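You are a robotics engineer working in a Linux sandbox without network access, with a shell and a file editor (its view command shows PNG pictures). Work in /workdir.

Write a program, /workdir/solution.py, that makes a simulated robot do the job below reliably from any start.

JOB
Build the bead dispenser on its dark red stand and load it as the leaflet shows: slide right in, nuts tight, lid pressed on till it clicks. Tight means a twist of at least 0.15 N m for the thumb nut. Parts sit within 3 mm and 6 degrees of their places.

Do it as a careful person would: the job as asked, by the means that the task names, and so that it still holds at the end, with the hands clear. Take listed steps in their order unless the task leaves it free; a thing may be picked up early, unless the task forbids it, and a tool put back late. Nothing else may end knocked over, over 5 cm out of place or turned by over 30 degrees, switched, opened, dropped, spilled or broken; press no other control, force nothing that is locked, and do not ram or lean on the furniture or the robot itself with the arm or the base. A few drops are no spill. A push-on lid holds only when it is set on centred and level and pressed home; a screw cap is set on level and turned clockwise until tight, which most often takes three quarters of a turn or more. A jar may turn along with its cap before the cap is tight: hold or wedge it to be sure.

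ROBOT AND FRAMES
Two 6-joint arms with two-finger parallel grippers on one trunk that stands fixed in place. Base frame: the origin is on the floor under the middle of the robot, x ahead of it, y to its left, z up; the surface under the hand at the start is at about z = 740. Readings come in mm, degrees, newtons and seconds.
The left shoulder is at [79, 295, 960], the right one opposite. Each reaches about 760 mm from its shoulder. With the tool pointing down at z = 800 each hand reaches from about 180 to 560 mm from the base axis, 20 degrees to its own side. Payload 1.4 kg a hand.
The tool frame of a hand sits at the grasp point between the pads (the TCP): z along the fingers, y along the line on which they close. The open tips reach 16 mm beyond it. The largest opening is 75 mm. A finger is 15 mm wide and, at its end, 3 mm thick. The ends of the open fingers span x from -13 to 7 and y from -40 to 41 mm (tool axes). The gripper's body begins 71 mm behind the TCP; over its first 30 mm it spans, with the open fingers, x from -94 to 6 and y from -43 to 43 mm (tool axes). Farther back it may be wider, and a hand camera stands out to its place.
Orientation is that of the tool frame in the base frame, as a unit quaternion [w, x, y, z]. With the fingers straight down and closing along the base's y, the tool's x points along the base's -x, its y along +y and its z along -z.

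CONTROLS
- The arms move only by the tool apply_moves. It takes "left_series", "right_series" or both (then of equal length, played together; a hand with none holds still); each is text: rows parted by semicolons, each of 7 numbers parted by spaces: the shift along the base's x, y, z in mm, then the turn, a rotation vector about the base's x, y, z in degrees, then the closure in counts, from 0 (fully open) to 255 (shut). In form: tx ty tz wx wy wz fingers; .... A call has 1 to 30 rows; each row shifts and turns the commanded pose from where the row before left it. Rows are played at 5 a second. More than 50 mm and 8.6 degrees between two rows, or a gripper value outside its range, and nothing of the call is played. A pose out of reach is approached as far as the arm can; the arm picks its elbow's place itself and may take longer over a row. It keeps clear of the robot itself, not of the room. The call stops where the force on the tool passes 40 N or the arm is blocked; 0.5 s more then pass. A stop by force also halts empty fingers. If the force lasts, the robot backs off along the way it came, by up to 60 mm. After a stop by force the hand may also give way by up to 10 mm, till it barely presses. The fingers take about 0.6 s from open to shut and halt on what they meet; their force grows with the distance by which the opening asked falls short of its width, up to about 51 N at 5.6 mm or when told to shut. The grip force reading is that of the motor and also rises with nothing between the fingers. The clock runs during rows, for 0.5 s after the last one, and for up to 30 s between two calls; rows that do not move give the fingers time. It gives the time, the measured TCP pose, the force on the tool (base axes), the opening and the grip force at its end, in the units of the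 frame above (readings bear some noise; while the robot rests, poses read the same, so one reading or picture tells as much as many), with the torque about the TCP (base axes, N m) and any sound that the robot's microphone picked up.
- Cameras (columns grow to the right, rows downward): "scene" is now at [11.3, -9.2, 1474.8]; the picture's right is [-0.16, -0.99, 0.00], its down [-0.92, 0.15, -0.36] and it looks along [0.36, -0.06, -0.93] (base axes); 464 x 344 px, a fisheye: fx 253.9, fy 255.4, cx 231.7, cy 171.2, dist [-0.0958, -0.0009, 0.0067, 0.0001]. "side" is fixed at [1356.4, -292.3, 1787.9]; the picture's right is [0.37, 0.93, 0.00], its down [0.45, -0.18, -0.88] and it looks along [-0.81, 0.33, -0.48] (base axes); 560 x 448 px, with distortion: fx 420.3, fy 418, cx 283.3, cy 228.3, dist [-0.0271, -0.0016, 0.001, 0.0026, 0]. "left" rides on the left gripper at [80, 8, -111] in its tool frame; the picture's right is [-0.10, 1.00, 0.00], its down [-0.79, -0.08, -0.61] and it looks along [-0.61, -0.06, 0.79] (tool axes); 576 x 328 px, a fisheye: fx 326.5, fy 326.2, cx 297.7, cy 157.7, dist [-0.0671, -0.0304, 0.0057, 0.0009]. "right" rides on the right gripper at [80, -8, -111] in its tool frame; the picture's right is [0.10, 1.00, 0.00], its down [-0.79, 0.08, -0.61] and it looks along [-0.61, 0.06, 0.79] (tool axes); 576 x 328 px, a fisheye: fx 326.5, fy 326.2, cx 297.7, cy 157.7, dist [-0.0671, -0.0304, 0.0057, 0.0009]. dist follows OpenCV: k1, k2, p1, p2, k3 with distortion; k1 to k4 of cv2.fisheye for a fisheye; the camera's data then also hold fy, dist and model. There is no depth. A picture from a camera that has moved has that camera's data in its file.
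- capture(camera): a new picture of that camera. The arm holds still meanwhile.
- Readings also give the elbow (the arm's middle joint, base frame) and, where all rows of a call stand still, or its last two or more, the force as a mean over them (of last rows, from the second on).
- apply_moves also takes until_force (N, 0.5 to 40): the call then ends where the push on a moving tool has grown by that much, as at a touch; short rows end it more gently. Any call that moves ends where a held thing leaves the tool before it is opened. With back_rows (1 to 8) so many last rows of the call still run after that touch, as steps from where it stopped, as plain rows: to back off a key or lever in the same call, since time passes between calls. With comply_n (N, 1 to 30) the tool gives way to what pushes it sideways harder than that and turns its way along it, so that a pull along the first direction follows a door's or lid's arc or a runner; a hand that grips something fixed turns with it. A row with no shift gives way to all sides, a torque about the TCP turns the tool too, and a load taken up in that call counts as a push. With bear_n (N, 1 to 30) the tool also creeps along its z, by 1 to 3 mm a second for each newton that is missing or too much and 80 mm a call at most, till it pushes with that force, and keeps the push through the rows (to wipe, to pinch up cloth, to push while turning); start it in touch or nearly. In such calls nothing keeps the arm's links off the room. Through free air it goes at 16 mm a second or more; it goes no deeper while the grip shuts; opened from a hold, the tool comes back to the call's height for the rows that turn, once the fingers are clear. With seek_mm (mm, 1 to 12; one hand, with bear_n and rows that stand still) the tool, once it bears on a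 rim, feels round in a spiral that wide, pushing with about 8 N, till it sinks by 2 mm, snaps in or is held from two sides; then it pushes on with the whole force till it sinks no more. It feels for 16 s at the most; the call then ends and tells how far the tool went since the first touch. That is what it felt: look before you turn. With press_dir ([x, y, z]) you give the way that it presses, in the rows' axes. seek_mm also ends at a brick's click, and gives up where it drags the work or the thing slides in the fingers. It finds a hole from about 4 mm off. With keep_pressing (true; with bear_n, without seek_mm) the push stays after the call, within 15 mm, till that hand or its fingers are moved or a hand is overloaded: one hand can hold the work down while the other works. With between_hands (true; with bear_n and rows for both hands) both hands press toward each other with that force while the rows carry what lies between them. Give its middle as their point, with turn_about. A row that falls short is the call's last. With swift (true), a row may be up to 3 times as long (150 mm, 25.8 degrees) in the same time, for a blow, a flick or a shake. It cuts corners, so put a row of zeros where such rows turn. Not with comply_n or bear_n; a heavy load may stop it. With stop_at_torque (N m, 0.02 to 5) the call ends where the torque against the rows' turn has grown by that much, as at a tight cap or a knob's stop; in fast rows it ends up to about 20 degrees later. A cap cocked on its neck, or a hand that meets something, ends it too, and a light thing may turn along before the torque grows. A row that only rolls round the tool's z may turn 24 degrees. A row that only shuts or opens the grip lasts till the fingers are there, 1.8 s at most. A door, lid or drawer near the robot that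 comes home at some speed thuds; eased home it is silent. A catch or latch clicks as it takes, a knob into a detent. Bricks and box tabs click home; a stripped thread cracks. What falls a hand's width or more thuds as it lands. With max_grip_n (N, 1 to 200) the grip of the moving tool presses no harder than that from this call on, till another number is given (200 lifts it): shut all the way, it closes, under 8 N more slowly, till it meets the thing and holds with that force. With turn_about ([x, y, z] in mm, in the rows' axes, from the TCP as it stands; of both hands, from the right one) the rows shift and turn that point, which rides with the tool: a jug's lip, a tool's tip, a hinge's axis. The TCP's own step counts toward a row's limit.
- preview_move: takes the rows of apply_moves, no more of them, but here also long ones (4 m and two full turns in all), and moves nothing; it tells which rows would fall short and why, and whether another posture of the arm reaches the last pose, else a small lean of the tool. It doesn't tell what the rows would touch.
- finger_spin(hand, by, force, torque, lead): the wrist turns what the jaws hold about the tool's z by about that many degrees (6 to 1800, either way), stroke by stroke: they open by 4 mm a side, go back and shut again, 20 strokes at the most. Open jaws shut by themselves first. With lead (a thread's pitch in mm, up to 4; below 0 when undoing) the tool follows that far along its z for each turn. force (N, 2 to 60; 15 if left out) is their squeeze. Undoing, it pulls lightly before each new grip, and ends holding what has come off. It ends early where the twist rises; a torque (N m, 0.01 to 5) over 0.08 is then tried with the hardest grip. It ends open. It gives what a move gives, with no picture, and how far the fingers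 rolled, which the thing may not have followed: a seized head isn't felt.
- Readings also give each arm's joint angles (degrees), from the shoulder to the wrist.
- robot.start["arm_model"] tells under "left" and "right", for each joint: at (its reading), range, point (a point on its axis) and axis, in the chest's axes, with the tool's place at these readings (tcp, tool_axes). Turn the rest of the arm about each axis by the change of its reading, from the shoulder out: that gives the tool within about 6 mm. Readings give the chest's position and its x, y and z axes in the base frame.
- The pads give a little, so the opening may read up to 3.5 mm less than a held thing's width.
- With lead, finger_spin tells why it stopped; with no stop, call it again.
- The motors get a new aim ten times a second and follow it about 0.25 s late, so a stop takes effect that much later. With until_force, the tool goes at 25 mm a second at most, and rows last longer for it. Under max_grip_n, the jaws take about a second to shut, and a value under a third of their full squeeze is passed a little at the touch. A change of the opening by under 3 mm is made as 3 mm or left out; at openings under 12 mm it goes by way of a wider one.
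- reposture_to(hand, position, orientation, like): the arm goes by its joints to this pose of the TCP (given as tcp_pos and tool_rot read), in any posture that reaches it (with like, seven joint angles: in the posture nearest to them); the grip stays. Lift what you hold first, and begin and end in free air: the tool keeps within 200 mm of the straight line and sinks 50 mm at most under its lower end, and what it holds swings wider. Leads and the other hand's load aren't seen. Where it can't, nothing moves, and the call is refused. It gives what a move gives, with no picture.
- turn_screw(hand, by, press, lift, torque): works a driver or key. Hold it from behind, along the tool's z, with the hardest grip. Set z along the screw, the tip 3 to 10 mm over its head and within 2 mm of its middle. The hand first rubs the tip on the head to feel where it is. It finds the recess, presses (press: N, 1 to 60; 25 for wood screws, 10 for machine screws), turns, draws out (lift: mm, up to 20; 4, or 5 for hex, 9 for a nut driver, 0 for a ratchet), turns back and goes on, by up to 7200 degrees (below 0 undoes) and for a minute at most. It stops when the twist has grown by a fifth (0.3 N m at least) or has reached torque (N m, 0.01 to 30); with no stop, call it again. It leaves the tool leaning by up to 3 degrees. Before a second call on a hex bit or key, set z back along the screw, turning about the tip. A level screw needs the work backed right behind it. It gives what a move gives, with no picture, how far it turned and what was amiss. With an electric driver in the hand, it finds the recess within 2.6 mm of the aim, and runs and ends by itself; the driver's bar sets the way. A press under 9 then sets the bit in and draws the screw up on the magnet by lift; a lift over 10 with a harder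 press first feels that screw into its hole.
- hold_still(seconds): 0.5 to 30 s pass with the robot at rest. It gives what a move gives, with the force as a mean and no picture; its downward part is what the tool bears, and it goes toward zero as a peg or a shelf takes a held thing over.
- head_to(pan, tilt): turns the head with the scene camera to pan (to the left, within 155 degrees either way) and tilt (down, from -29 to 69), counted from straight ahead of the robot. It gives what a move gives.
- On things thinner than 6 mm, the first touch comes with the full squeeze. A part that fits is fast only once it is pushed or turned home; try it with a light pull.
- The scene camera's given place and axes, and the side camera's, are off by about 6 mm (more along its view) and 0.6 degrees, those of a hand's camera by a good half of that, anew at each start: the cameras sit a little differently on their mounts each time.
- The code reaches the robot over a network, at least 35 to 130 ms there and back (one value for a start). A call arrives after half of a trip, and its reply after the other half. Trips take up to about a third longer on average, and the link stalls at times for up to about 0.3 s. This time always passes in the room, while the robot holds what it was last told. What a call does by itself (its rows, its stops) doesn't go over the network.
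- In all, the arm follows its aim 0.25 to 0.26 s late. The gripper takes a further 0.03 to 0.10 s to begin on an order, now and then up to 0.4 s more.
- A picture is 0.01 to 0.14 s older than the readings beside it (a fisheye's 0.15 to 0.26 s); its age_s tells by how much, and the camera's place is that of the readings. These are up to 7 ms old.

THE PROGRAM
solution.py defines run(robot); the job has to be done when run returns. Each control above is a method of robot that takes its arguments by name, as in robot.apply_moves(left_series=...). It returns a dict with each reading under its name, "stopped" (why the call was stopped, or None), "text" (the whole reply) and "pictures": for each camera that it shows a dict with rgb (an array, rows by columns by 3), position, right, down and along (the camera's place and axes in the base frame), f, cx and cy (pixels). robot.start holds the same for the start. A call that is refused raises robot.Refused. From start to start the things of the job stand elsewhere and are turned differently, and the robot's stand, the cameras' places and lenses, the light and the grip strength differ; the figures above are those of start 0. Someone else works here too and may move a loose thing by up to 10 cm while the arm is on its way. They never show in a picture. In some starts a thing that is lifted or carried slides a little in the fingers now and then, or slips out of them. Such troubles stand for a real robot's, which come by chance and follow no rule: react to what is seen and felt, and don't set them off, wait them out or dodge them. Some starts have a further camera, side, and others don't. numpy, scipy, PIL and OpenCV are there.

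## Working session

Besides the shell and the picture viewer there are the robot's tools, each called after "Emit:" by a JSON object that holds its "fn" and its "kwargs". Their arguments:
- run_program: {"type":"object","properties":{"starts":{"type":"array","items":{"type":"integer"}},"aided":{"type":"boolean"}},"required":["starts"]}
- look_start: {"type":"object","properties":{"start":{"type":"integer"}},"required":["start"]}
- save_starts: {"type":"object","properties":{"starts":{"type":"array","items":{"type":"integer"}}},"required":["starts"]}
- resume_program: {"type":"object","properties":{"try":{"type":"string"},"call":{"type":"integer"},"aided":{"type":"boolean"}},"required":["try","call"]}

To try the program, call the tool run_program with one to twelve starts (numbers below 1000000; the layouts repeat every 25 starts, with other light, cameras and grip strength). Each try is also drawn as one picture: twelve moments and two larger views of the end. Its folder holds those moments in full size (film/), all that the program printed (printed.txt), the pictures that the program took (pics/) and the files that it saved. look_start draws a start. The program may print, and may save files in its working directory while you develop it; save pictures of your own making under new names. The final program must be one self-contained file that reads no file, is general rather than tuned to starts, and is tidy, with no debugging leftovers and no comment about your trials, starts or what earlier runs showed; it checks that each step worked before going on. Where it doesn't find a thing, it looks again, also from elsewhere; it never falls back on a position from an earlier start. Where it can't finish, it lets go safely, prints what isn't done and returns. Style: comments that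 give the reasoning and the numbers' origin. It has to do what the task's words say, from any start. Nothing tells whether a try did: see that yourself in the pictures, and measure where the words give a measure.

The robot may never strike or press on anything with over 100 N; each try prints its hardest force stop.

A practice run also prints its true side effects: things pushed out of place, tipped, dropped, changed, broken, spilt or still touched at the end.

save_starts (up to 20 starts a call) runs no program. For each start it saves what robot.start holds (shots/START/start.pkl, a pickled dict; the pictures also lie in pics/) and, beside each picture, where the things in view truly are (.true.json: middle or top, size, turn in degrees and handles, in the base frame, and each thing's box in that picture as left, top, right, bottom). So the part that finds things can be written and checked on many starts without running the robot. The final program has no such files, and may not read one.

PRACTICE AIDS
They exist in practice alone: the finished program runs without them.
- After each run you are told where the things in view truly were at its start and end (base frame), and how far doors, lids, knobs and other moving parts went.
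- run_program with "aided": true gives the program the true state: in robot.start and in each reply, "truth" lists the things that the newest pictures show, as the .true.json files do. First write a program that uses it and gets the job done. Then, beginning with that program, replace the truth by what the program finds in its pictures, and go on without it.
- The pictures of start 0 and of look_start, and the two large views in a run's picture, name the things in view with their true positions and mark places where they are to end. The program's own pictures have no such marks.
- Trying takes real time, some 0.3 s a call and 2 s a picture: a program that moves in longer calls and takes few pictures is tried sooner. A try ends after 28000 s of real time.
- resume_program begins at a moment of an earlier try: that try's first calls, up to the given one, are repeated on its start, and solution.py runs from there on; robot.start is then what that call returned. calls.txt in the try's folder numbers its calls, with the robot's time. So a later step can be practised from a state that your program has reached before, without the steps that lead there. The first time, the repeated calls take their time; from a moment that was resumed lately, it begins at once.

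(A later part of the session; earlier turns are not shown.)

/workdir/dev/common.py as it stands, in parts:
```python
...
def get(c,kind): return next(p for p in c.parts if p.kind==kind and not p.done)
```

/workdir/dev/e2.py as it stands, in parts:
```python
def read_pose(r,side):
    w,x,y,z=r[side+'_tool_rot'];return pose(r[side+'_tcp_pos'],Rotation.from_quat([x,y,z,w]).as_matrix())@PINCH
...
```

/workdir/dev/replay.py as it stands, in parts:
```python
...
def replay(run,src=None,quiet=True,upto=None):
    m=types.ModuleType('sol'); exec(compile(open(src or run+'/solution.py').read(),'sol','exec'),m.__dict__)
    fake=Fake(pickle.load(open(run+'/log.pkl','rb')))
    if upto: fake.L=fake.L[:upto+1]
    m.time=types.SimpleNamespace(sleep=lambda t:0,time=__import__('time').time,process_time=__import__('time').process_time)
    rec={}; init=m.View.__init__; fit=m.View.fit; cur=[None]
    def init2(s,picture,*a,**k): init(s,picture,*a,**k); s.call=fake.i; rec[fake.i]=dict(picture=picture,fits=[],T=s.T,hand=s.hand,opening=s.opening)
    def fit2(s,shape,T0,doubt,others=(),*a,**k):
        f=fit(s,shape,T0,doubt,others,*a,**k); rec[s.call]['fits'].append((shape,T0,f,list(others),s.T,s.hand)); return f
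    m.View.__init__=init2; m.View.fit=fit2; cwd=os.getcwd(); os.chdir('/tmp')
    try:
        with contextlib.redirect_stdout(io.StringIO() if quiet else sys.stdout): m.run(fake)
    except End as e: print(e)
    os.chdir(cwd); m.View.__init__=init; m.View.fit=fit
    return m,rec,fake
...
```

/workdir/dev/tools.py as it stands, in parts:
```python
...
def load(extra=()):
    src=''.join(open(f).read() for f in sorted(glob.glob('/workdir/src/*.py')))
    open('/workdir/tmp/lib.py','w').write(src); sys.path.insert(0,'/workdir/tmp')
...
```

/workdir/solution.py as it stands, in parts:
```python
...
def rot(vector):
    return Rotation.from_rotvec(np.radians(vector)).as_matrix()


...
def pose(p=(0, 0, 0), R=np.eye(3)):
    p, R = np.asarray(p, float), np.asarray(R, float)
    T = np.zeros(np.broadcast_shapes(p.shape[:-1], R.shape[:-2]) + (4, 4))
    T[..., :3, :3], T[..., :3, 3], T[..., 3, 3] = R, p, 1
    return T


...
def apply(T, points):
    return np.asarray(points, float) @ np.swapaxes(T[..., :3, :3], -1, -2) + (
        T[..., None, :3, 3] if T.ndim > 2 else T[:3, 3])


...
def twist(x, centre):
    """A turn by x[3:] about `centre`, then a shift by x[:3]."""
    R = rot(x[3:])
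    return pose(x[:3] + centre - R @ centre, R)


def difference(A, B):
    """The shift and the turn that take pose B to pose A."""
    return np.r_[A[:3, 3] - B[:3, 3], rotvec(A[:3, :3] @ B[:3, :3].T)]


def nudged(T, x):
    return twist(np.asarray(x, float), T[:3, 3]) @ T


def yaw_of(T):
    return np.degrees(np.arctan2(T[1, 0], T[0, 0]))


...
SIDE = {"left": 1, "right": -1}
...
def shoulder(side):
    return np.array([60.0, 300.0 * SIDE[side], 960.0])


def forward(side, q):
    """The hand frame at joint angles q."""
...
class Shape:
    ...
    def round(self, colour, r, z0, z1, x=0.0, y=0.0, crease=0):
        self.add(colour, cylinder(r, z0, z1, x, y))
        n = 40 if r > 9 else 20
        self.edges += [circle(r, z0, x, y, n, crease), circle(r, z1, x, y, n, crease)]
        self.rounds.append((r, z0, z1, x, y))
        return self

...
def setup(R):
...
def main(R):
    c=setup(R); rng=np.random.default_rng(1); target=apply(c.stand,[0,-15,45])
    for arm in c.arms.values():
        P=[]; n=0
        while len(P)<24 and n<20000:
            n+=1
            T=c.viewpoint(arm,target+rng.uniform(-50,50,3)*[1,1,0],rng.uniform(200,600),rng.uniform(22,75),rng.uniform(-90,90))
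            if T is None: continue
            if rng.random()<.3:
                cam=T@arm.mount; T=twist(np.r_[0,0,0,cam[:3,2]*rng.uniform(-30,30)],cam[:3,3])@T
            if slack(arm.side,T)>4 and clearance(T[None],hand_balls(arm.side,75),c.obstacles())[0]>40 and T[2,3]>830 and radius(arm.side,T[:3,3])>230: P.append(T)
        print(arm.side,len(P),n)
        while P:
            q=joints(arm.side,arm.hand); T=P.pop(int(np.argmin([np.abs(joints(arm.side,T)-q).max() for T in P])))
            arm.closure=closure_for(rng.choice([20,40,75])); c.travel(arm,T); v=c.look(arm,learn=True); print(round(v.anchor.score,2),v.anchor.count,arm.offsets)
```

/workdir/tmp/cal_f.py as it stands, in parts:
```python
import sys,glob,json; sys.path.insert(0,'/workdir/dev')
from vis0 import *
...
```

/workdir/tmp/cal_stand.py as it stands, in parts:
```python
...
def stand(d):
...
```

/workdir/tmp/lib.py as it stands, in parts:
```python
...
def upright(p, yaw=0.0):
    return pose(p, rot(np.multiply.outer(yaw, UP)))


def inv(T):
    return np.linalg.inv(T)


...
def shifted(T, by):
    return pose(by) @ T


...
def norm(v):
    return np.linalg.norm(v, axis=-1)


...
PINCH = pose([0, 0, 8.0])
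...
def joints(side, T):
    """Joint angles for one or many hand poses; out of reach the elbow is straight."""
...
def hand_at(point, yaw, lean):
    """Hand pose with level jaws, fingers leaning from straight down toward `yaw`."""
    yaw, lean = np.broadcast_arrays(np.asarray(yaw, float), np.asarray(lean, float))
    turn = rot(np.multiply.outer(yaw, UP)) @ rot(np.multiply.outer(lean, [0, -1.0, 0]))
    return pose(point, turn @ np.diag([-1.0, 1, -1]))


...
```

```bash
cd /workdir; cat > tmp/x.py <<'E'
import sys; sys.path.insert(0,'/workdir/dev')
import replay as rp, pickle, gc
out={}
for s in (14,6,17,5):
    run=f'runs/008_start{s}'
    src=open(run+'/solution.py').read().replace("c=setup(R); rng","c=setup(R); globals()['C']=c; rng"); open('/tmp/s.py','w').write(src)
    m,rec,f=rp.replay(run,'/tmp/s.py'); c=m.C
    out[s]=dict(S=c.sightings,stand=c.stand,mount={k:(a.mount,a.nominal) for k,a in c.arms.items()},off={k:a.offsets for k,a in c.arms.items()})
    print(s,len(c.sightings),c.stand[:3,3],m.yaw_of(c.stand),out[s]['off'])
pickle.dump(out,open('tmp/sight.pkl','wb'))
E
python3 tmp/x.py
cat > tmp/t.py <<'E'
import sys; sys.path.insert(0,'/workdir/dev')
from tools import *
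from scipy.optimize import least_squares
D=pickle.load(open('tmp/sight.pkl','rb'))
def frames(side,q):
    s=SIDE[side]
    points = shoulder(side) + [[0,0,0],[20,0,0],[20,0,264],[-40,0,509],[-40,0,583],[-40,0,583]]
    axes=np.array([[0,0,-s],[0,1,0],[0,1,0],[0,1,0],[-s,0,0],[0,1,0]]);T=np.eye(4);P=[];A=[]
    for p,a,R in zip(points,axes,rot(axes*q[:,None])):
        P.append(apply(T,p));A.append(T[:3,:3]@a);T=T@pose(p-R@p,R)
    return np.array(P),np.array(A)
def grav(side,q):
    P,A=frames(side,q);H=forward(side,q)
    coms=[(.7,(P[1]+P[2])/2,1),(.4,P[2],1),(.5,(P[2]+P[3])/2,2),(.35,P[3],2),(.35,P[4],3),(.35,apply(H,[-44,0,-140]),4),(.55,apply(H,[-35,0,-95]),5)]
    return np.array([sum(np.cross((c-P[j])/1000,[0,0,-9.81*m])@A[j] for m,c,l in coms if l>=j) for j in range(6)])
for name in ('J','T','JT','JB','JG','JTG'):
  print(name)
  for s,d in D.items():
    S=[x for x in d['S']]; G=[grav(x[0],x[1]) for x in S]
    def un(x): return nudged(d['stand'],[x[0],x[1],0,0,0,x[2]]),{k:x[3+24*i:27+24*i].reshape(4,6) for i,k in enumerate(SIDE)}
    sig=np.r_[30,30,5,np.tile(np.r_[[3 if 'J' in name else 1e-3]*6,[5 if 'T' in name else 1e-3]*6,[5 if 'B' in name else 1e-3]*6,[1 if 'G' in name else 1e-3]*6],2)]
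    def res(x,raw=False):
        st,p=un(x*sig);o=[]
        for (side,q,seen,w),g in zip(S,G):
            J,T,B,K=p[side];H=twist(B,shoulder(side))@forward(side,q+J+K*g)@twist(T,np.zeros(3));e=difference(H@seen,st)
            o.append(e if raw else w@e)
        return np.array(o) if raw else np.r_[np.concatenate(o),x]
    x=least_squares(res,np.zeros(51),max_nfev=5).x;e=res(x,True);st,p=un(x*sig)
    print(s,'rms',np.sqrt((e**2).mean(0)),'stand',st[:2,3],round(yaw_of(st),2))
    if name in('J','JG'):
        for k in SIDE: print('     ',k,p[k][0],p[k][3] if 'G' in name else '')
E
time python3 tmp/t.py
```

```text
14 54 [511.98 102.73 740.  ] -87.58264641265724 {'left': array([-3.19,  0.17, -0.16,  1.33, -0.18, -2.51]), 'right': array([ 2.22,  0.61, -0.99, -3.85,  0.16,  0.3 ])}
6 54 [561.94 117.26 740.  ] -92.02318509934715 {'left': array([ 2.88,  0.56, -0.9 , -1.71,  3.16, -5.97]), 'right': array([-2.13,  0.68, -0.25,  2.06, -0.5 , -0.44])}
17 54 [ 409.33 -373.92  740.  ] -135.42591307863063 {'left': array([-0.  ,  0.51,  0.31,  0.85,  1.41, -0.94]), 'right': array([-1.55, -0.24,  0.46,  0.58, -3.4 , -5.14])}
5 54 [506.19 -32.17 740.  ] -91.81554966677729 {'left': array([ 1.31,  0.36, -0.45, -1.62,  0.86,  0.78]), 'right': array([-1.12,  0.28,  0.36,  1.  ,  1.07, -2.3 ])}
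J
14 rms [2.09 1.77 1.98 0.39 0.56 0.24] stand [511.34 102.09] -87.56
      left [-3.1   0.15 -0.16  1.37 -0.2  -2.41] 
      right [ 2.06  0.17 -0.3  -4.26 -0.03  0.05] 
6 rms [1.3  1.33 0.98 0.25 0.42 0.29] stand [561.95 116.85] -92.05
      left [ 2.94  0.6  -0.94 -1.71  3.18 -5.94] 
      right [-2.17  0.69 -0.31  2.14 -0.52 -0.46] 
17 rms [1.18 1.11 0.54 0.34 0.39 0.26] stand [ 409.07 -374.13] -135.46
      left [ 0.03  0.53  0.27  0.88  1.42 -0.94] 
      right [-1.6  -0.28  0.51  0.57 -3.41 -5.15] 
5 rms [1.2  1.61 1.12 0.29 0.43 0.22] stand [505.93 -32.16] -91.79
      left [ 1.25  0.38 -0.54 -1.53  0.76  0.76] 
      right [-1.09  0.25  0.41  0.99  1.07 -2.3 ] 
T
14 rms [5.26 6.17 3.48 1.43 1.39 0.28] stand [505.78  68.74] -89.09
6 rms [7.08 7.71 6.96 1.52 1.9  0.6 ] stand [547.21 134.05] -90.85
17 rms [3.85 3.18 5.15 1.6  1.59 0.59] stand [ 415.44 -389.  ] -133.87
5 rms [2.92 4.15 3.32 1.12 1.   0.27] stand [504.08 -10.32] -90.23
JT
14 rms [1.97 1.43 1.96 0.29 0.53 0.21] stand [510.81 101.18] -87.55
6 rms [1.   1.13 0.86 0.22 0.36 0.26] stand [559.74 118.09] -92.08
17 rms [1.15 1.   0.5  0.32 0.29 0.24] stand [ 408.69 -372.75] -135.29
5 rms [0.81 1.04 0.71 0.23 0.35 0.17] stand [505.23 -33.45] -91.74
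JB
14 rms [1.93 1.66 1.82 0.2  0.45 0.2 ] stand [510.15 100.24] -87.77
6 rms [1.2  1.26 0.9  0.17 0.31 0.23] stand [561.1  119.45] -91.86
17 rms [1.16 0.99 0.43 0.27 0.26 0.23] stand [ 409.82 -373.8 ] -135.19
5 rms [1.05 1.4  0.64 0.19 0.3  0.2 ] stand [505.43 -32.61] -91.57
JG
14 rms [1.88 1.7  1.86 0.37 0.52 0.23] stand [511.3  102.41] -87.52
      left [-3.11 -0.25 -1.53  1.27 -0.19 -2.39] [ 0.    0.05  0.31  0.2  -0.25  0.01]
      right [ 2.13  0.   -2.7  -4.29  0.01  0.11] [-0.    0.04  0.41  1.15 -0.02 -0.01]
6 rms [1.04 1.22 0.88 0.26 0.38 0.3 ] stand [560.24 117.8 ] -92.01
      left [ 2.92  0.04 -1.25 -1.57  3.14 -5.92] [-0.    0.04  0.08  0.57  0.96  0.05]
      right [-2.    0.09  0.55  1.65 -0.51 -0.36] [-0.    0.03 -0.05  0.31 -0.54 -0.03]
17 rms [1.04 1.09 0.51 0.32 0.35 0.26] stand [ 408.4  -374.61] -135.57
      left [ 0.07  0.43  0.82  0.72  1.41 -0.97] [-0.    0.   -0.06 -0.11 -0.35 -0.03]
      right [-1.68 -0.66 -0.4   0.59 -3.4  -5.11] [ 0.    0.05  0.21  0.77  0.32 -0.04]
5 rms [1.24 1.4  0.94 0.28 0.39 0.23] stand [505.83 -32.18] -91.77
      left [ 1.32 -0.08  0.43 -1.87  0.84  0.85] [ 0.    0.04 -0.15  0.62 -1.15  0.05]
      right [-1.08  0.23 -0.06  1.03  1.07 -2.31] [0.   0.01 0.08 0.13 0.2  0.05]
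JTG
14 rms [1.71 1.45 1.81 0.26 0.54 0.22] stand [509.96 100.69] -87.66
6 rms [0.98 1.08 0.81 0.21 0.36 0.26] stand [558.6  119.11] -91.96
17 rms [0.98 0.99 0.51 0.31 0.26 0.24] stand [ 409.84 -370.46] -135.06
5 rms [0.74 1.   0.63 0.2  0.36 0.17] stand [505.42 -32.48] -91.64
real	0m31.832s
user	0m41.853s
sys	0m0.084s
```

```bash
cd /workdir; python3 - <<'E'
s=open('tmp/t.py').read()
open('tmp/grav.py','w').write(s[:s.index("for name in")])
E
cat > tmp/t.py <<'E'
exec(open('/workdir/tmp/grav.py').read())
TR={14:(505,79.5,-90),6:(555,129.5,-90),17:(413.2,-371.8,-135)}
for s,tr in TR.items():
  st=upright([tr[0],tr[1],740],tr[2])
  for side in SIDE:
    S=[x for x in D[s]['S'] if x[0]==side]
    for name in ('J','JT'):
      sig=np.r_[[3]*6,[5 if 'T' in name else 1e-3]*6]
      def res(x,raw=False):
        p=x*sig;o=[]
        for _,q,seen,w in S:
            e=difference(forward(side,q+p[:6])@twist(p[6:],np.zeros(3))@seen,st);o.append(e if raw else w@e)
        return np.array(o) if raw else np.r_[np.concatenate(o),x]
      x=least_squares(res,np.zeros(12),max_nfev=8).x;e=res(x,True);print(s,side,name,(x*sig)[:12 if 'T' in name else 6],'rms',np.sqrt((e**2).mean(0)))
    if s==14:
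      # per-view joint errors
      for _,q,seen,w in S[:16]:
        H=st@inv(seen); print('   ',q.round(),joints(side,H)-q,'  cart',difference(H,forward(side,q)),int(norm(seen[:3,3])))
E
python3 tmp/t.py
```

```text
14 left J [-0.41  0.7  -0.88  1.44 -0.16 -2.25] rms [1.41 2.31 0.76 0.47 0.51 0.29]
14 left JT [-0.28  0.54 -0.5   1.19 -0.23 -0.65 -1.02  0.47  0.68 -0.48 -0.25  1.44] rms [1.12 1.37 0.63 0.33 0.47 0.21]
    [28. 29. 84. 55. 90.  1.] [-0.14  0.83 -1.05  1.35  0.28 -1.74]   cart [ 0.19  3.52 -1.05  1.09  0.7  -1.51] 184
    [34. 36. 73. 62. 99. 46.] [-0.17  1.11 -1.41  1.62  0.37 -1.82]   cart [-0.23  4.25 -1.87  1.41  0.98 -1.56] 182
    [ 22.  34.  77.  61.  82. -44.] [ 0.33  1.11 -1.55  1.62  0.46 -1.36]   cart [-0.08 -0.28 -0.92  0.97  0.67 -1.6 ] 178
    [ -0. -11. 131.  40.  61. -26.] [-0.28  0.03  0.45 -0.07 -0.28 -1.46]   cart [-1.32  1.31 -2.32  0.18 -0.28 -1.02] 300
    [ 26.  13. 115.  27.  82. -14.] [-0.16  0.57 -0.64  1.15  0.3  -1.9 ]   cart [ 0.19  3.61 -1.65  1.31  0.28 -1.42] 176
    [32. 21. 96. 43. 87. -5.] [-0.22  1.04 -1.11  1.33  0.32 -1.87]   cart [ 1.44  3.8  -2.35  1.4   0.52 -1.44] 187
    [ 29.  11. 101.  47.  90.   5.] [ 0.24  0.63 -0.52  1.04  0.34 -1.81]   cart [-1.52  1.9  -1.98  1.4   0.54 -1.81] 235
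    [ 29.  11. 116.  29.  94.  11.] [ 0.13  0.45 -0.29  0.76  0.32 -1.93]   cart [-1.41  2.57 -2.04  1.44  0.4  -1.76] 188
    [ 27.   2. 138.   4.  93.  -7.] [ 0.21  0.45  0.46 -0.37  0.39 -1.77]   cart [-1.54  2.18 -4.07  1.48 -0.04 -1.42] 188
    [  7. -25. 144.  27.  67.   5.] [ 0.4  -0.41  0.93 -0.37  0.35 -1.28]   cart [-2.94  0.58 -3.96  0.89 -0.47 -1.19] 299
    [46. -7. 98. 74. 98. 32.] [ 0.2   3.43 -3.78  2.91  0.46 -1.09]   cart [ 3.4  -1.81  1.91  2.45  1.37 -1.14] 390
    [29. 17. 87. 64. 91. 34.] [ 0.32  0.68 -0.76  1.22  0.56 -1.48]   cart [-2.03  1.9  -1.1   1.32  0.62 -1.66] 262
    [31. 31. 88. 47. 97. 31.] [-0.22  1.07 -1.46  1.78  0.35 -1.64]   cart [ 0.12  4.31 -1.53  1.44  0.99 -1.29] 150
    [30. 15. 83. 68. 89. -1.] [ 0.26  0.96 -1.02  1.28  0.42 -1.66]   cart [-0.47  1.38 -1.22  1.28  0.65 -1.77] 285
    [ 23.  23.  73.  80.  88. -36.] [ 0.46  1.03 -1.42  1.43  0.33 -1.2 ]   cart [-0.16 -1.11  0.37  0.76  0.78 -1.64] 290
    [  0.  38.  73.  70.  56. -72.] [ 0.16  0.96 -1.51  1.32 -0.24 -1.46]   cart [ 1.43 -1.59 -0.04 -0.26 -0.06 -1.36] 220
14 right J [ 1.03 -1.42  1.25 -3.09 -0.03  1.32] rms [5.03 5.17 6.46 0.25 1.36 0.46]
14 right JT [ 0.94 -0.39  0.35 -3.22 -0.23  1.1  10.71  3.91 -4.4   0.89 -1.07  0.05] rms [2.74 3.18 3.97 0.62 0.74 0.3 ]
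    [43. 56. 38. 74. 90.  1.] [  1.33  -7.39  13.74 -10.41   0.76   1.95]   cart [-7.06  8.07  0.38  2.61 -3.14 -0.75] 186
    [ 39.  59.  31.  79.  85. -26.] [  1.54 -10.49  19.9  -13.87   0.93   2.  ]   cart [-10.08   7.13  -0.42   2.43  -3.58  -0.61] 182
    [ 53.  47.  51.  69. 105.  49.] [ 2.34 -4.81  9.12 -8.04  1.76  2.98]   cart [-10.82  12.53  -0.55   3.14  -3.46  -0.87] 230
    [ 13. -16. 109.  69.  70. -43.] [ 0.66 -5.72  2.71 -1.96  0.98  1.65]   cart [-7.48 -1.06  8.7   0.62 -4.39 -1.13] 466
    [ 19. -28. 119.  64.  74. -27.] [-0.45 -3.64  0.36 -0.6  -0.2  -0.21]   cart [-1.2  -1.64 10.87  1.36 -3.7  -0.18] 473
    [43.  6. 98. 60. 92.  5.] [ 1.95 -3.45  3.08 -3.6   0.81  2.43]   cart [-6.06  8.8   5.32  2.78 -2.95 -0.61] 348
    [ 40.  18.  87.  59.  86. -10.] [ 2.18 -4.02  4.64 -4.88  1.34  2.47]   cart [-7.88  9.45  5.09  2.37 -3.43 -0.59] 302
    [ 35.  19.  88.  54.  82. -20.] [ 1.64 -4.15  4.9  -5.09  0.96  2.02]   cart [-6.26  7.72  5.97  2.23 -3.39 -0.58] 281
    [ 35.  22.  92.  50.  78. -23.] [ 1.28 -3.89  4.83 -5.16  0.59  1.65]   cart [-4.86  6.65  4.79  2.19 -3.22 -0.44] 255
    [ 28.  38.  87.  32.  66. -37.] [ 0.94 -4.07  6.66 -7.05  0.62  1.54]   cart [-5.59  4.9   5.8   1.9  -3.34 -0.6 ] 158
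    [ 26.  30.  85.  55.  69. -55.] [ 1.07 -4.14  5.83 -6.02  0.66  1.78]   cart [-3.95  5.33  3.48  1.4  -3.42 -0.7 ] 239
    [ 25.  46.  72.  55.  56. -71.] [ 0.74 -4.81  8.31 -8.15  0.44  1.53]   cart [-4.44  3.57  2.12  1.42 -3.54 -0.6 ] 164
    [ 21.  63.  37.  80.  54. -84.] [  0.68  -9.3   14.96 -12.71   0.65   1.34]   cart [ 3.82  5.98 11.68  1.74 -6.06 -0.44] 181
    [ 37.  43.  55.  72.  83. -28.] [ 1.18 -5.51  9.6  -8.25  0.69  1.86]   cart [-5.61  6.45 -0.63  2.15 -3.3  -0.77] 226
    [ 51.  37.  73.  52. 102.  -4.] [ 1.9  -3.29  5.43 -5.71  1.17  2.34]   cart [-9.02 10.63  2.44  2.98 -2.78 -0.65] 209
    [46. 32. 84. 44. 95.  8.] [ 2.16 -3.28  5.06 -5.6   1.46  2.32]   cart [-8.83 11.34  3.45  2.56 -3.15 -0.52] 203
6 left J [ 1.9  -0.83  1.06 -1.95  3.1  -5.15] rms [3.32 3.84 2.85 0.47 0.57 0.54]
6 left JT [ 1.76  0.1   0.63 -2.27  2.98 -1.46  2.78  0.34 -6.51 -0.44 -0.05  3.81] rms [1.72 1.64 1.73 0.36 0.54 0.39]
6 right J [-0.97  0.91 -0.5   1.96 -0.48 -1.03] rms [1.69 1.63 0.97 0.19 0.41 0.25]
6 right JT [-0.95  0.93 -0.15  1.81 -0.49 -0.4  -2.15 -0.67 -0.82  0.04 -0.16 -0.61] rms [1.33 1.48 1.03 0.18 0.35 0.26]
17 left J [-0.32  0.52  0.27  0.9   1.43 -0.87] rms [1.34 1.35 0.71 0.45 0.54 0.38]
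17 left JT [-0.32  0.43  0.05  1.23  1.33 -0.13  1.97 -0.44  2.38 -0.31 -0.27  0.69] rms [1.38 1.25 0.62 0.41 0.37 0.31]
17 right J [-1.21  0.35 -0.24  0.64 -3.44 -5.24] rms [1.08 1.24 0.51 0.16 0.2  0.14]
17 right JT [-1.15  0.27  0.    0.47 -3.43 -1.86 -1.39 -2.41 -0.38  0.06  0.08 -3.31] rms [0.98 1.05 0.55 0.16 0.18 0.14]
```

```bash
cd /workdir; cat > tmp/t.py <<'E'
exec(open('/workdir/tmp/grav.py').read())
TR={14:(505,79.5,-90),6:(555,129.5,-90),17:(413.2,-371.8,-135)}
for s,tr in TR.items():
  st=upright([tr[0],tr[1],740],tr[2]); r0=pickle.load(open(f'shots/{s}/start.pkl','rb'))
  for side in SIDE:
    S=[x for x in D[s]['S'] if x[0]==side and norm(x[2][:3,3])<330]; q0=joints(side,read_pose(r0,side))
    for name in ('J','JB','JT','JP','JBG'):
      sig=np.r_[[3]*6,[25 if 'B' in name else 1e-3]*3,[25 if 'T' in name else 1e-3]*3,[1 if 'P' in name else 1e-4],[1 if 'G' in name else 1e-4]*6]
      G=[grav(side,x[1]) for x in S]
      def H(p,q,g):
        A=forward(side,q+p[:6]+p[13:]*g); 
        A=shifted(A,-p[12]*(A[:3,3]-forward(side,q)[:3,3]))
        return shifted(A,p[6:9])@pose(p[9:12])
      def res(x,raw=False):
        p=x*sig;o=[]
        for (_,q,seen,w),g in zip(S,G):
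            e=difference(H(p,q,g)@seen,st);o.append(e if raw else w@e)
        return np.array(o) if raw else np.r_[np.concatenate(o),x]
      o=least_squares(res,np.zeros(19),max_nfev=12);x=o.x;e=res(x,True);p=x*sig
      print(s,side,len(S),name.ljust(3),int(o.cost),p[:6],{'J':'','JB':p[6:9],'JT':p[9:12],'JP':p[12:13],'JBG':p[14:18]}[name],'rms',np.sqrt((e**2).mean(0)),'at start',difference(H(p,q0,grav(side,q0)),forward(side,q0))[:3].round(1))
E
python3 tmp/t.py
```

```text
14 left 21 J   75 [-0.36  0.58 -0.62  1.12 -0.19 -2.26]  rms [1.18 1.9  0.81 0.43 0.32 0.3 ] at start [-1.   3.9  0.3]
14 left 21 JB  54 [-0.82  0.27  0.36  0.61 -0.22 -2.58] [ 1.38 -4.72  2.53] rms [1.16 1.37 0.61 0.32 0.4  0.18] at start [0.1 2.2 0.4]
14 left 21 JT  59 [-0.22  0.53 -0.28  0.89 -0.14 -2.12] [-1.85  0.94 -0.6 ] rms [1.18 1.34 0.81 0.41 0.35 0.3 ] at start [ 0.2  4.3 -0.3]
14 left 21 JP  65 [-1.17 -0.01  0.98  0.21 -0.31 -2.92] [0.7] rms [0.88 1.86 0.86 0.35 0.41 0.18] at start [-0.4  2.7 -1. ]
14 left 21 JBG 38 [-0.69 -0.46 -1.8   1.06 -0.06 -2.44] [ 0.08  0.35  0.53 -0.48] rms [0.9  1.22 0.52 0.26 0.31 0.18] at start [0.1 1.8 0.9]
14 right 19 J   570 [ 1.01 -2.2   2.75 -3.78  0.02  1.26]  rms [4.   3.27 4.54 0.26 1.38 0.47] at start [ 6.2  2.3 -3.4]
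14 right 19 JB  217 [-1.04 -0.27 -0.22 -3.8  -0.24 -0.55] [-25.16   2.65  -2.63] rms [3.06 1.63 2.87 0.4  0.56 0.2 ] at start [-13.5 -10.6  -2.4]
14 right 19 JT  375 [ 0.96 -1.96  1.29 -3.2   0.12  1.14] [9.42 2.37 2.75] rms [2.7  2.32 4.55 0.31 0.88 0.5 ] at start [-0.3  2.1 -1.7]
14 right 19 JP  447 [ 1.82 -3.06  3.59 -4.66 -0.06  1.79] [0.59] rms [4.49 2.09 3.63 0.7  0.97 0.83] at start [ 3.6  2.4 -1.5]
14 right 19 JBG 185 [-0.67 -1.01 -4.   -3.32 -0.04 -0.17] [ 0.09  0.55  1.94 -0.12] rms [2.56 1.53 2.95 0.36 0.5  0.17] at start [ -8.9 -13.    0.5]
6 left 18 J   176 [ 1.93 -0.8   0.91 -1.7   3.21 -5.06]  rms [2.27 2.87 2.71 0.38 0.64 0.46] at start [2.8 7.7 1.3]
6 left 18 JB  42 [ 0.84  0.69 -0.34 -2.31  3.25 -5.96] [-12.65  -6.36   3.57] rms [1.17 1.54 0.47 0.22 0.32 0.27] at start [-7.9 11.   3.3]
6 left 18 JT  104 [ 1.88  0.05  0.54 -2.07  3.17 -5.18] [ 1.98 -0.65 -5.73] rms [1.55 1.22 1.93 0.36 0.69 0.51] at start [3.3 9.4 4.7]
6 left 18 JP  168 [ 2.02 -0.82  0.92 -1.81  3.32 -4.94] [0.21] rms [2.56 2.91 2.28 0.36 0.6  0.43] at start [2.6 6.2 1.1]
6 left 18 JBG 31 [ 0.81 -0.19 -1.81 -2.05  3.24 -5.96] [0.06 0.33 0.42 0.99] rms [0.65 1.42 0.45 0.18 0.25 0.26] at start [-7.3  8.9  4.4]
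6 right 14 J   38 [-0.92  0.92 -0.39  1.77 -0.49 -1.07]  rms [1.61 1.41 0.98 0.18 0.36 0.14] at start [-6.4 -1.  -1.1]
6 right 14 JB  22 [-0.31  0.35  0.52  1.72 -0.41 -0.57] [ 7.43 -1.62  0.61] rms [1.15 0.91 1.11 0.13 0.32 0.13] at start [-1.4  1.4 -1.3]
6 right 14 JT  26 [-0.99  0.72  0.08  1.64 -0.49 -1.1 ] [-2.5   0.69  0.21] rms [1.01 1.19 1.01 0.15 0.34 0.16] at start [-5.4 -0.1 -2.3]
6 right 14 JP  36 [-1.08  0.87 -0.03  1.61 -0.52 -1.18] [0.17] rms [1.66 1.24 1.07 0.16 0.35 0.17] at start [-6.1 -1.1 -1.8]
6 right 14 JBG 17 [-0.28 -0.93  0.23  1.91 -0.4  -0.55] [ 0.07  0.1   0.21 -0.58] rms [0.88 0.96 0.88 0.14 0.26 0.14] at start [-1.8  2.9 -2. ]
17 left 10 J   14 [-0.17  0.56  0.31  0.75  1.62 -0.7 ]  rms [1.19 1.12 0.39 0.16 0.2  0.17] at start [-4.2  6.2 -2.6]
17 left 10 JB  13 [-0.19  0.52 -0.1   1.05  1.62 -0.67] [-0.73  0.71 -2.85] rms [1.22 0.97 0.41 0.13 0.18 0.16] at start [-4.6  7.  -3.6]
17 left 10 JT  12 [-0.23  0.55 -0.13  1.06  1.57 -0.73] [ 2.4  -0.45  1.73] rms [1.17 0.82 0.4  0.14 0.18 0.17] at start [-6.2  6.  -2.4]
17 left 10 JP  14 [-0.14  0.56  0.23  0.79  1.62 -0.66] [-0.06] rms [1.2  1.09 0.41 0.14 0.2  0.18] at start [-4.3  6.4 -2.4]
17 left 10 JBG 13 [-0.2   0.95  0.25  0.94  1.6  -0.68] [-0.02 -0.08  0.02  0.36] rms [1.17 0.95 0.37 0.13 0.19 0.15] at start [-4.2  7.3 -3.5]
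17 right 27 J   46 [-1.21  0.35 -0.24  0.64 -3.44 -5.24]  rms [1.08 1.24 0.51 0.16 0.2  0.14] at start [-1.2  2.4  0.4]
17 right 27 JB  28 [-1.21 -0.21  0.69  0.33 -3.4  -5.21] [3.62 0.07 1.13] rms [0.96 0.76 0.26 0.16 0.18 0.14] at start [-0.4  2.4 -0.4]
17 right 27 JT  38 [-1.14  0.32 -0.05  0.5  -3.42 -5.17] [-1.08 -0.14 -0.36] rms [0.98 1.05 0.55 0.16 0.19 0.14] at start [-0.4  2.5  0. ]
17 right 27 JP  46 [-1.2   0.37 -0.27  0.65 -3.42 -5.23] [-0.02] rms [1.06 1.25 0.52 0.16 0.2  0.14] at start [-1.2  2.4  0.4]
17 right 27 JBG 17 [-1.16 -0.77 -0.34  0.79 -3.39 -5.15] [0.06 0.16 0.86 0.28] rms [0.52 0.61 0.29 0.15 0.14 0.14] at start [-0.7  2.2 -0.1]
```

```bash
cd /workdir; cat > tmp/x2.py <<'E'
exec(open('/workdir/tmp/grav.py').read())
for s in D:
    L=[e for e in pickle.load(open(f'runs/008_start{s}/log.pkl','rb')) if e[0]!='note']
    aim={k:read_pose(L[0][2],k) for k in SIDE}; st={k:np.zeros(6) for k in SIDE}; marks=[]
    for n,kw,r in L[1:]:
        if n=='apply_moves':
            for k in SIDE:
                for row in (kw.get(k+'_series') or '').split(';'):
                    if row.strip():
                        v=np.array(row.split(),float); new=nudged(aim[k]@inv(PINCH),v[:6])@PINCH
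                        st[k]=np.clip(st[k]+(joints(k,new)-joints(k,aim[k]))/.5,-1,1); aim[k]=new
        if n=='capture' and kw['camera'] in SIDE: k=kw['camera']; marks.append((k,joints(k,aim[k]),st[k].copy()))
    D[s]['dir']=[min((m for m in marks if m[0]==x[0]),key=lambda m:np.abs(m[1]-x[1]).max())[2] for x in D[s]['S']]
pickle.dump(D,open('tmp/sight.pkl','wb'))
E
python3 tmp/x2.py; cat > tmp/t.py <<'E'
exec(open('/workdir/tmp/grav.py').read())
TR={14:(505,79.5,-90),6:(555,129.5,-90),17:(413.2,-371.8,-135),5:(505,-20.5,-90)}
for s,tr in TR.items():
  st=upright([tr[0],tr[1],740],tr[2]); r0=pickle.load(open(f'shots/{s}/start.pkl','rb'))
  for side in SIDE:
    I=[i for i,x in enumerate(D[s]['S']) if x[0]==side and norm(x[2][:3,3])<330]; S=[D[s]['S'][i] for i in I]; DIR=[D[s]['dir'][i] for i in I]
    for name in ('JBGD',):
      sig=np.r_[[3]*6,[25]*3,[1 if 'G' in name else 1e-4]*6,[.5]*6]
      G=[grav(side,x[1]) for x in S]
      def res(x,raw=False):
        p=x*sig;o=[]
        for (_,q,seen,w),g,d in zip(S,G,DIR):
            e=difference(shifted(forward(side,q+p[:6]+p[9:15]*g+p[15:]*d),p[6:9])@seen,st);o.append(e if raw else w@e)
        return np.array(o) if raw else np.r_[np.concatenate(o),x]
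      o=least_squares(res,np.zeros(21),max_nfev=12,loss='soft_l1');x=o.x;e=res(x,True);p=x*sig
      print(s,side,len(S),int(o.cost),p[:6],p[6:9],'G',p[10:15],'D',p[15:],'rms',np.sqrt((e**2).mean(0)))
      if s==14 and side=='right':
          for x,ee in zip(S,e): print('    ',x[1].round(),ee,int(norm(x[2][:3,3])),np.sqrt(np.diag(np.linalg.inv(x[3].T@x[3]))))
E
python3 tmp/t.py
```

```text
14 left 21 19 [-0.68 -0.34 -2.03  1.12 -0.01 -2.37] [ 0.65 -4.43 -1.02] G [ 0.07  0.35  0.63 -0.78 -0.02] D [-0.15 -0.03 -0.05 -0.05 -0.02 -0.11] rms [0.66 0.67 0.52 0.23 0.29 0.14]
14 right 19 48 [-0.19  1.13 -1.91 -3.83  0.27  0.36] [-25.1   -4.2    0.88] G [ 0.01  0.03  0.95 -0.16 -0.03] D [-0.14 -0.07 -0.01 -0.02 -0.06 -0.07] rms [3.11 1.3  3.2  0.21 0.52 0.13]
     [43. 56. 38. 74. 90.  1.] [ 0.04 -0.53  0.59  0.08 -0.12  0.06] 186 [1.04 1.02 1.05 0.4  0.36 0.34]
     [ 39.  59.  31.  79.  85. -26.] [1.11 1.19 0.84 0.1  0.16 0.07] 182 [1.03 1.06 1.09 0.36 0.36 0.34]
     [ 53.  47.  51.  69. 105.  49.] [-1.12 -0.75 -0.21  0.08  0.85  0.24] 230 [1.16 1.03 1.07 0.33 0.58 0.39]
     [ 40.  18.  87.  59.  86. -10.] [ 0.04  0.87 -0.31  0.15  0.19  0.03] 302 [1.24 1.26 1.29 0.56 0.46 0.55]
     [ 35.  19.  88.  54.  82. -20.] [ 0.08  0.13 -0.48 -0.03  0.02  0.01] 281 [1.13 1.24 1.2  0.45 0.44 0.47]
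     [ 35.  22.  92.  50.  78. -23.] [ 0.42  1.2   0.17 -0.01 -0.23 -0.12] 255 [1.16 1.26 1.22 0.44 0.49 0.48]
     [ 28.  38.  87.  32.  66. -37.] [-0.36 -0.38 -0.7  -0.2  -0.03  0.05] 158 [1.01 1.08 1.04 0.31 0.33 0.32]
     [ 26.  30.  85.  55.  69. -55.] [-0.    1.08 -0.31  0.27 -0.21  0.22] 239 [1.05 1.17 1.13 0.39 0.4  0.44]
     [ 25.  46.  72.  55.  56. -71.] [ 0.26  0.76 -0.15  0.1  -0.28  0.14] 164 [1.02 1.13 1.04 0.35 0.29 0.34]
     [ 21.  63.  37.  80.  54. -84.] [-13.38  -4.83 -13.64  -0.45   1.97   0.03] 181 [1.02 1.15 1.04 0.4  0.27 0.31]
     [ 37.  43.  55.  72.  83. -28.] [ 0.11  0.94  1.1   0.2  -0.08  0.12] 226 [1.03 1.09 1.19 0.38 0.44 0.36]
     [ 51.  37.  73.  52. 102.  -4.] [-0.4  -0.26 -0.05  0.04  0.14 -0.01] 209 [1.12 1.04 1.09 0.52 0.45 0.55]
     [46. 32. 84. 44. 95.  8.] [-0.45  0.09 -0.51  0.12  0.24  0.09] 203 [1.13 1.05 1.07 0.47 0.49 0.54]
     [44. 24. 91. 46. 94.  9.] [ 0.29  0.03 -0.34  0.15 -0.01  0.16] 243 [1.22 1.13 1.15 0.62 0.52 0.63]
     [ 54.   3. 112.  42. 100.  19.] [ 0.07  0.57  0.48 -0.12  0.03 -0.27] 327 [1.46 1.18 1.2  0.6  0.75 0.81]
     [ 53.  12. 120.  18. 115.  10.] [ 0.38 -0.75 -0.05 -0.27  0.33 -0.17] 248 [1.27 1.12 1.07 0.43 0.48 0.67]
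     [47. 37. 49. 83. 93. 10.] [-0.35 -0.27 -0.12  0.08  0.02 -0.03] 311 [1.18 1.06 1.25 0.5  0.54 0.45]
     [47. 51. 47. 73. 91.  4.] [ 0.19 -0.34  0.15  0.55  0.1   0.1 ] 209 [1.1  1.03 1.12 0.45 0.46 0.4 ]
     [46. 56. 29. 83. 99. 29.] [ 1.02 -0.45  2.27  0.1  -0.17 -0.13] 226 [1.11 1.02 1.09 0.32 0.45 0.34]
6 left 18 15 [ 0.87  0.18 -1.58 -1.99  3.23 -6.01] [-11.72  -7.05   2.34] G [ 0.05  0.22  0.47  0.87 -0.02] D [-0.16 -0.08 -0.06 -0.01 -0.03 -0.03] rms [0.57 0.75 0.32 0.17 0.27 0.23]
6 right 14 8 [-0.43 -0.66  0.33  1.86 -0.46 -0.67] [ 7.33 -0.54 -2.51] G [ 0.07  0.02  0.36 -0.14  0.  ] D [-0.11 -0.04  0.01  0.02 -0.03 -0.09] rms [0.68 0.58 0.71 0.13 0.3  0.12]
17 left 10 3 [-0.18  0.6   0.17  1.18  1.61 -0.71] [-1.27 -0.14 -2.98] G [-0.01 -0.05  0.01  0.21  0.  ] D [-0.14 -0.01  0.01  0.    0.01 -0.  ] rms [0.54 0.37 0.35 0.13 0.18 0.13]
17 right 27 10 [-1.11 -0.41 -0.23  0.67 -3.4  -5.13] [ 3.26 -0.4  -0.39] G [0.03 0.12 0.68 0.04 0.  ] D [-0.11 -0.04 -0.03  0.01 -0.03 -0.04] rms [0.5  0.35 0.23 0.15 0.13 0.07]
5 left 20 23 [-0.89 -1.55 -3.41 -1.95  1.07  0.42] [-12.22  -8.72  -1.39] G [ 0.11  0.87 -0.02 -0.8   0.  ] D [-0.1  -0.01  0.06  0.06 -0.02 -0.04] rms [1.17 0.77 0.79 0.15 0.19 0.09]
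5 right 21 17 [ 0.79 -0.1  -0.35  1.51  1.08 -2.17] [ 8.3  -2.84 -2.28] G [ 0.04  0.05  0.42  0.41 -0.  ] D [-0.09 -0.04  0.01  0.01 -0.02 -0.03] rms [0.85 0.88 0.37 0.2  0.27 0.12]
```

```bash
cd /workdir; cat > tmp/t.py <<'E'
exec(open('/workdir/tmp/grav.py').read())
TR={14:(505,79.5,-90),6:(555,129.5,-90),17:(413.2,-371.8,-135),5:(505,-20.5,-90)}
# linearised per-view jacobians
def simple(side,q):
    a2,a3,a4=np.radians([q[1],q[1]+q[2]-13.8,q[1]+q[2]+q[3]]); l4=.2*np.sin(a4); l3=.252*np.sin(a3)+l4*.6; l2=.264*np.sin(a2)+l3*.6
    return np.array([0,l2,l3,l4,np.cos(np.radians(q[4]))*np.cos(a4)*.15,0])
A=[]
for s,tr in TR.items():
  st=upright([tr[0],tr[1],740],tr[2])
  for side in SIDE:
    V=[(x,d) for x,d in zip(D[s]['S'],D[s]['dir']) if x[0]==side and norm(x[2][:3,3])<330 and not (s==14 and x[1][5]<-80 and side=='right')]
    p=least_squares(lambda p:np.r_[np.concatenate([x[3]@difference(shifted(forward(side,x[1]+p[:6]),p[6:])@x[2],st) for x,d in V]),p/np.r_[[3]*6,[25]*3]],np.zeros(9),max_nfev=10).x
    rows=[]
    for x,d in V:
        f=lambda dq:difference(shifted(forward(side,x[1]+p[:6]+dq),p[6:])@x[2],st); e=f(0); J=np.stack([(f(.01*k)-e)/.01 for k in np.eye(6)],1)
        rows.append((e,J,x[3],grav(side,x[1]),simple(side,x[1]),d))
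    A.append((s,side,p,rows))
for name in ('','D','G','S','GD','SD'):
    n=9*len(A)+12; M=[];y=[];raw=[]
    for k,(s,side,p,rows) in enumerate(A):
        for e,J,w,g,sg,d in rows:
            r=np.zeros((6,n)); r[:,9*k:9*k+6]=J; r[:3,9*k+6:9*k+9]=np.eye(3)
            if 'G' in name: r[:,-12:-6]=J*g
            if 'S' in name: r[:,-12:-6]=J*sg
            if 'D' in name: r[:,-6:]=J*d
            M.append(w@r);y.append(-w@e);raw.append((r,e))
    sig=np.r_[np.tile(np.r_[[3]*6,[25]*3],len(A)),[10]*12]; p0=np.r_[np.concatenate([a[2] for a in A]),np.zeros(12)]
    M=np.vstack(M+[np.diag(1/sig)]);y=np.concatenate(y+[-p0/sig]);x=np.linalg.lstsq(M,y,rcond=None)[0]
    e=np.array([r@x+e for r,e in raw]);print(name.ljust(3),round(((M@x-y)**2).sum()),np.sqrt((e**2).mean(0)),'g',x[-12:-6],'d',x[-6:])
    if name=='D': P=(x+p0)[:-12].reshape(-1,9); print(P); print(np.sqrt((P**2).mean(0)))
for ref in ((380,-100,-160,0),(380,0,-160,0),(300,-100,-100,0),(450,-150,-180,0),(400,-200,-180,0),(450,-150,-180,20),(300,0,40,0),(500,-100,-180,30)):
    E=[]
    for (s,side,_,_),p in zip(A,P):
        T=hand_at(shoulder(side)+[ref[0],ref[1]*SIDE[side],ref[2]],0,ref[3]);E.append(difference(shifted(forward(side,joints(side,T)+p[:6]),p[6:]),T)[:3])
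    print(ref,np.sqrt((np.array(E)**2).mean(0)))
E
python3 tmp/t.py
```

```text
    574 [1.1  1.22 0.71 0.21 0.29 0.17] g [-0. -0. -0. -0. -0. -0.] d [-0. -0. -0. -0. -0. -0.]
D   415 [0.98 0.85 0.63 0.21 0.29 0.14] g [-0.  0. -0. -0. -0.  0.] d [-0.12 -0.04 -0.01 -0.01 -0.01 -0.04]
[[ -0.84   0.34   0.26   0.64  -0.23  -2.57   1.14  -4.54   2.45]
 [ -0.22   1.08  -1.2   -3.98   0.24   0.33 -24.76  -3.89   2.49]
 [  0.81   0.81  -0.49  -2.27   3.24  -6.03 -13.25  -6.74   3.56]
 [ -0.4    0.66   0.34   1.55  -0.46  -0.64   6.17  -2.04   1.94]
 [ -0.22   0.47  -0.11   1.16   1.58  -0.71  -1.24   0.    -3.43]
 [ -1.17  -0.11   0.53   0.39  -3.41  -5.19   3.13  -0.04   0.94]
 [ -1.     0.23   0.27  -2.19   0.88   0.31 -14.    -7.14   1.98]
 [  0.84   0.36  -0.07   1.35   1.09  -2.13   7.81  -3.61  -1.43]]
[ 0.77  0.59  0.53  2.    1.83  3.07 11.71  4.32  2.43]
G   496 [0.9  1.17 0.68 0.2  0.28 0.17] g [-0.    0.06  0.2   0.51  0.12 -0.85] d [-0. -0.  0. -0. -0. -0.]
S   497 [0.91 1.16 0.69 0.2  0.28 0.17] g [ 0.    1.84  3.44  2.48 -0.51 -0.  ] d [-0. -0. -0. -0. -0. -0.]
GD  340 [0.69 0.84 0.61 0.2  0.28 0.13] g [ 0.    0.06  0.19  0.52  0.13 -2.26] d [-0.12 -0.04 -0.01  0.01 -0.02 -0.06]
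SD  340 [0.71 0.84 0.6  0.2  0.28 0.13] g [-0.    1.65  3.29  2.66 -0.53 -0.  ] d [-0.12 -0.04 -0.01  0.01 -0.02 -0.06]
(380, -100, -160, 0) [3.32 4.22 2.66]
(380, 0, -160, 0) [4.35 3.87 2.42]
(300, -100, -100, 0) [2.89 4.19 2.12]
(450, -150, -180, 0) [3.28 4.86 3.33]
(400, -200, -180, 0) [2.82 5.42 3.2 ]
(450, -150, -180, 20) [3.12 5.17 3.93]
(300, 0, 40, 0) [3.15 3.78 1.82]
(500, -100, -180, 30) [3.77 4.89 5.27]
```

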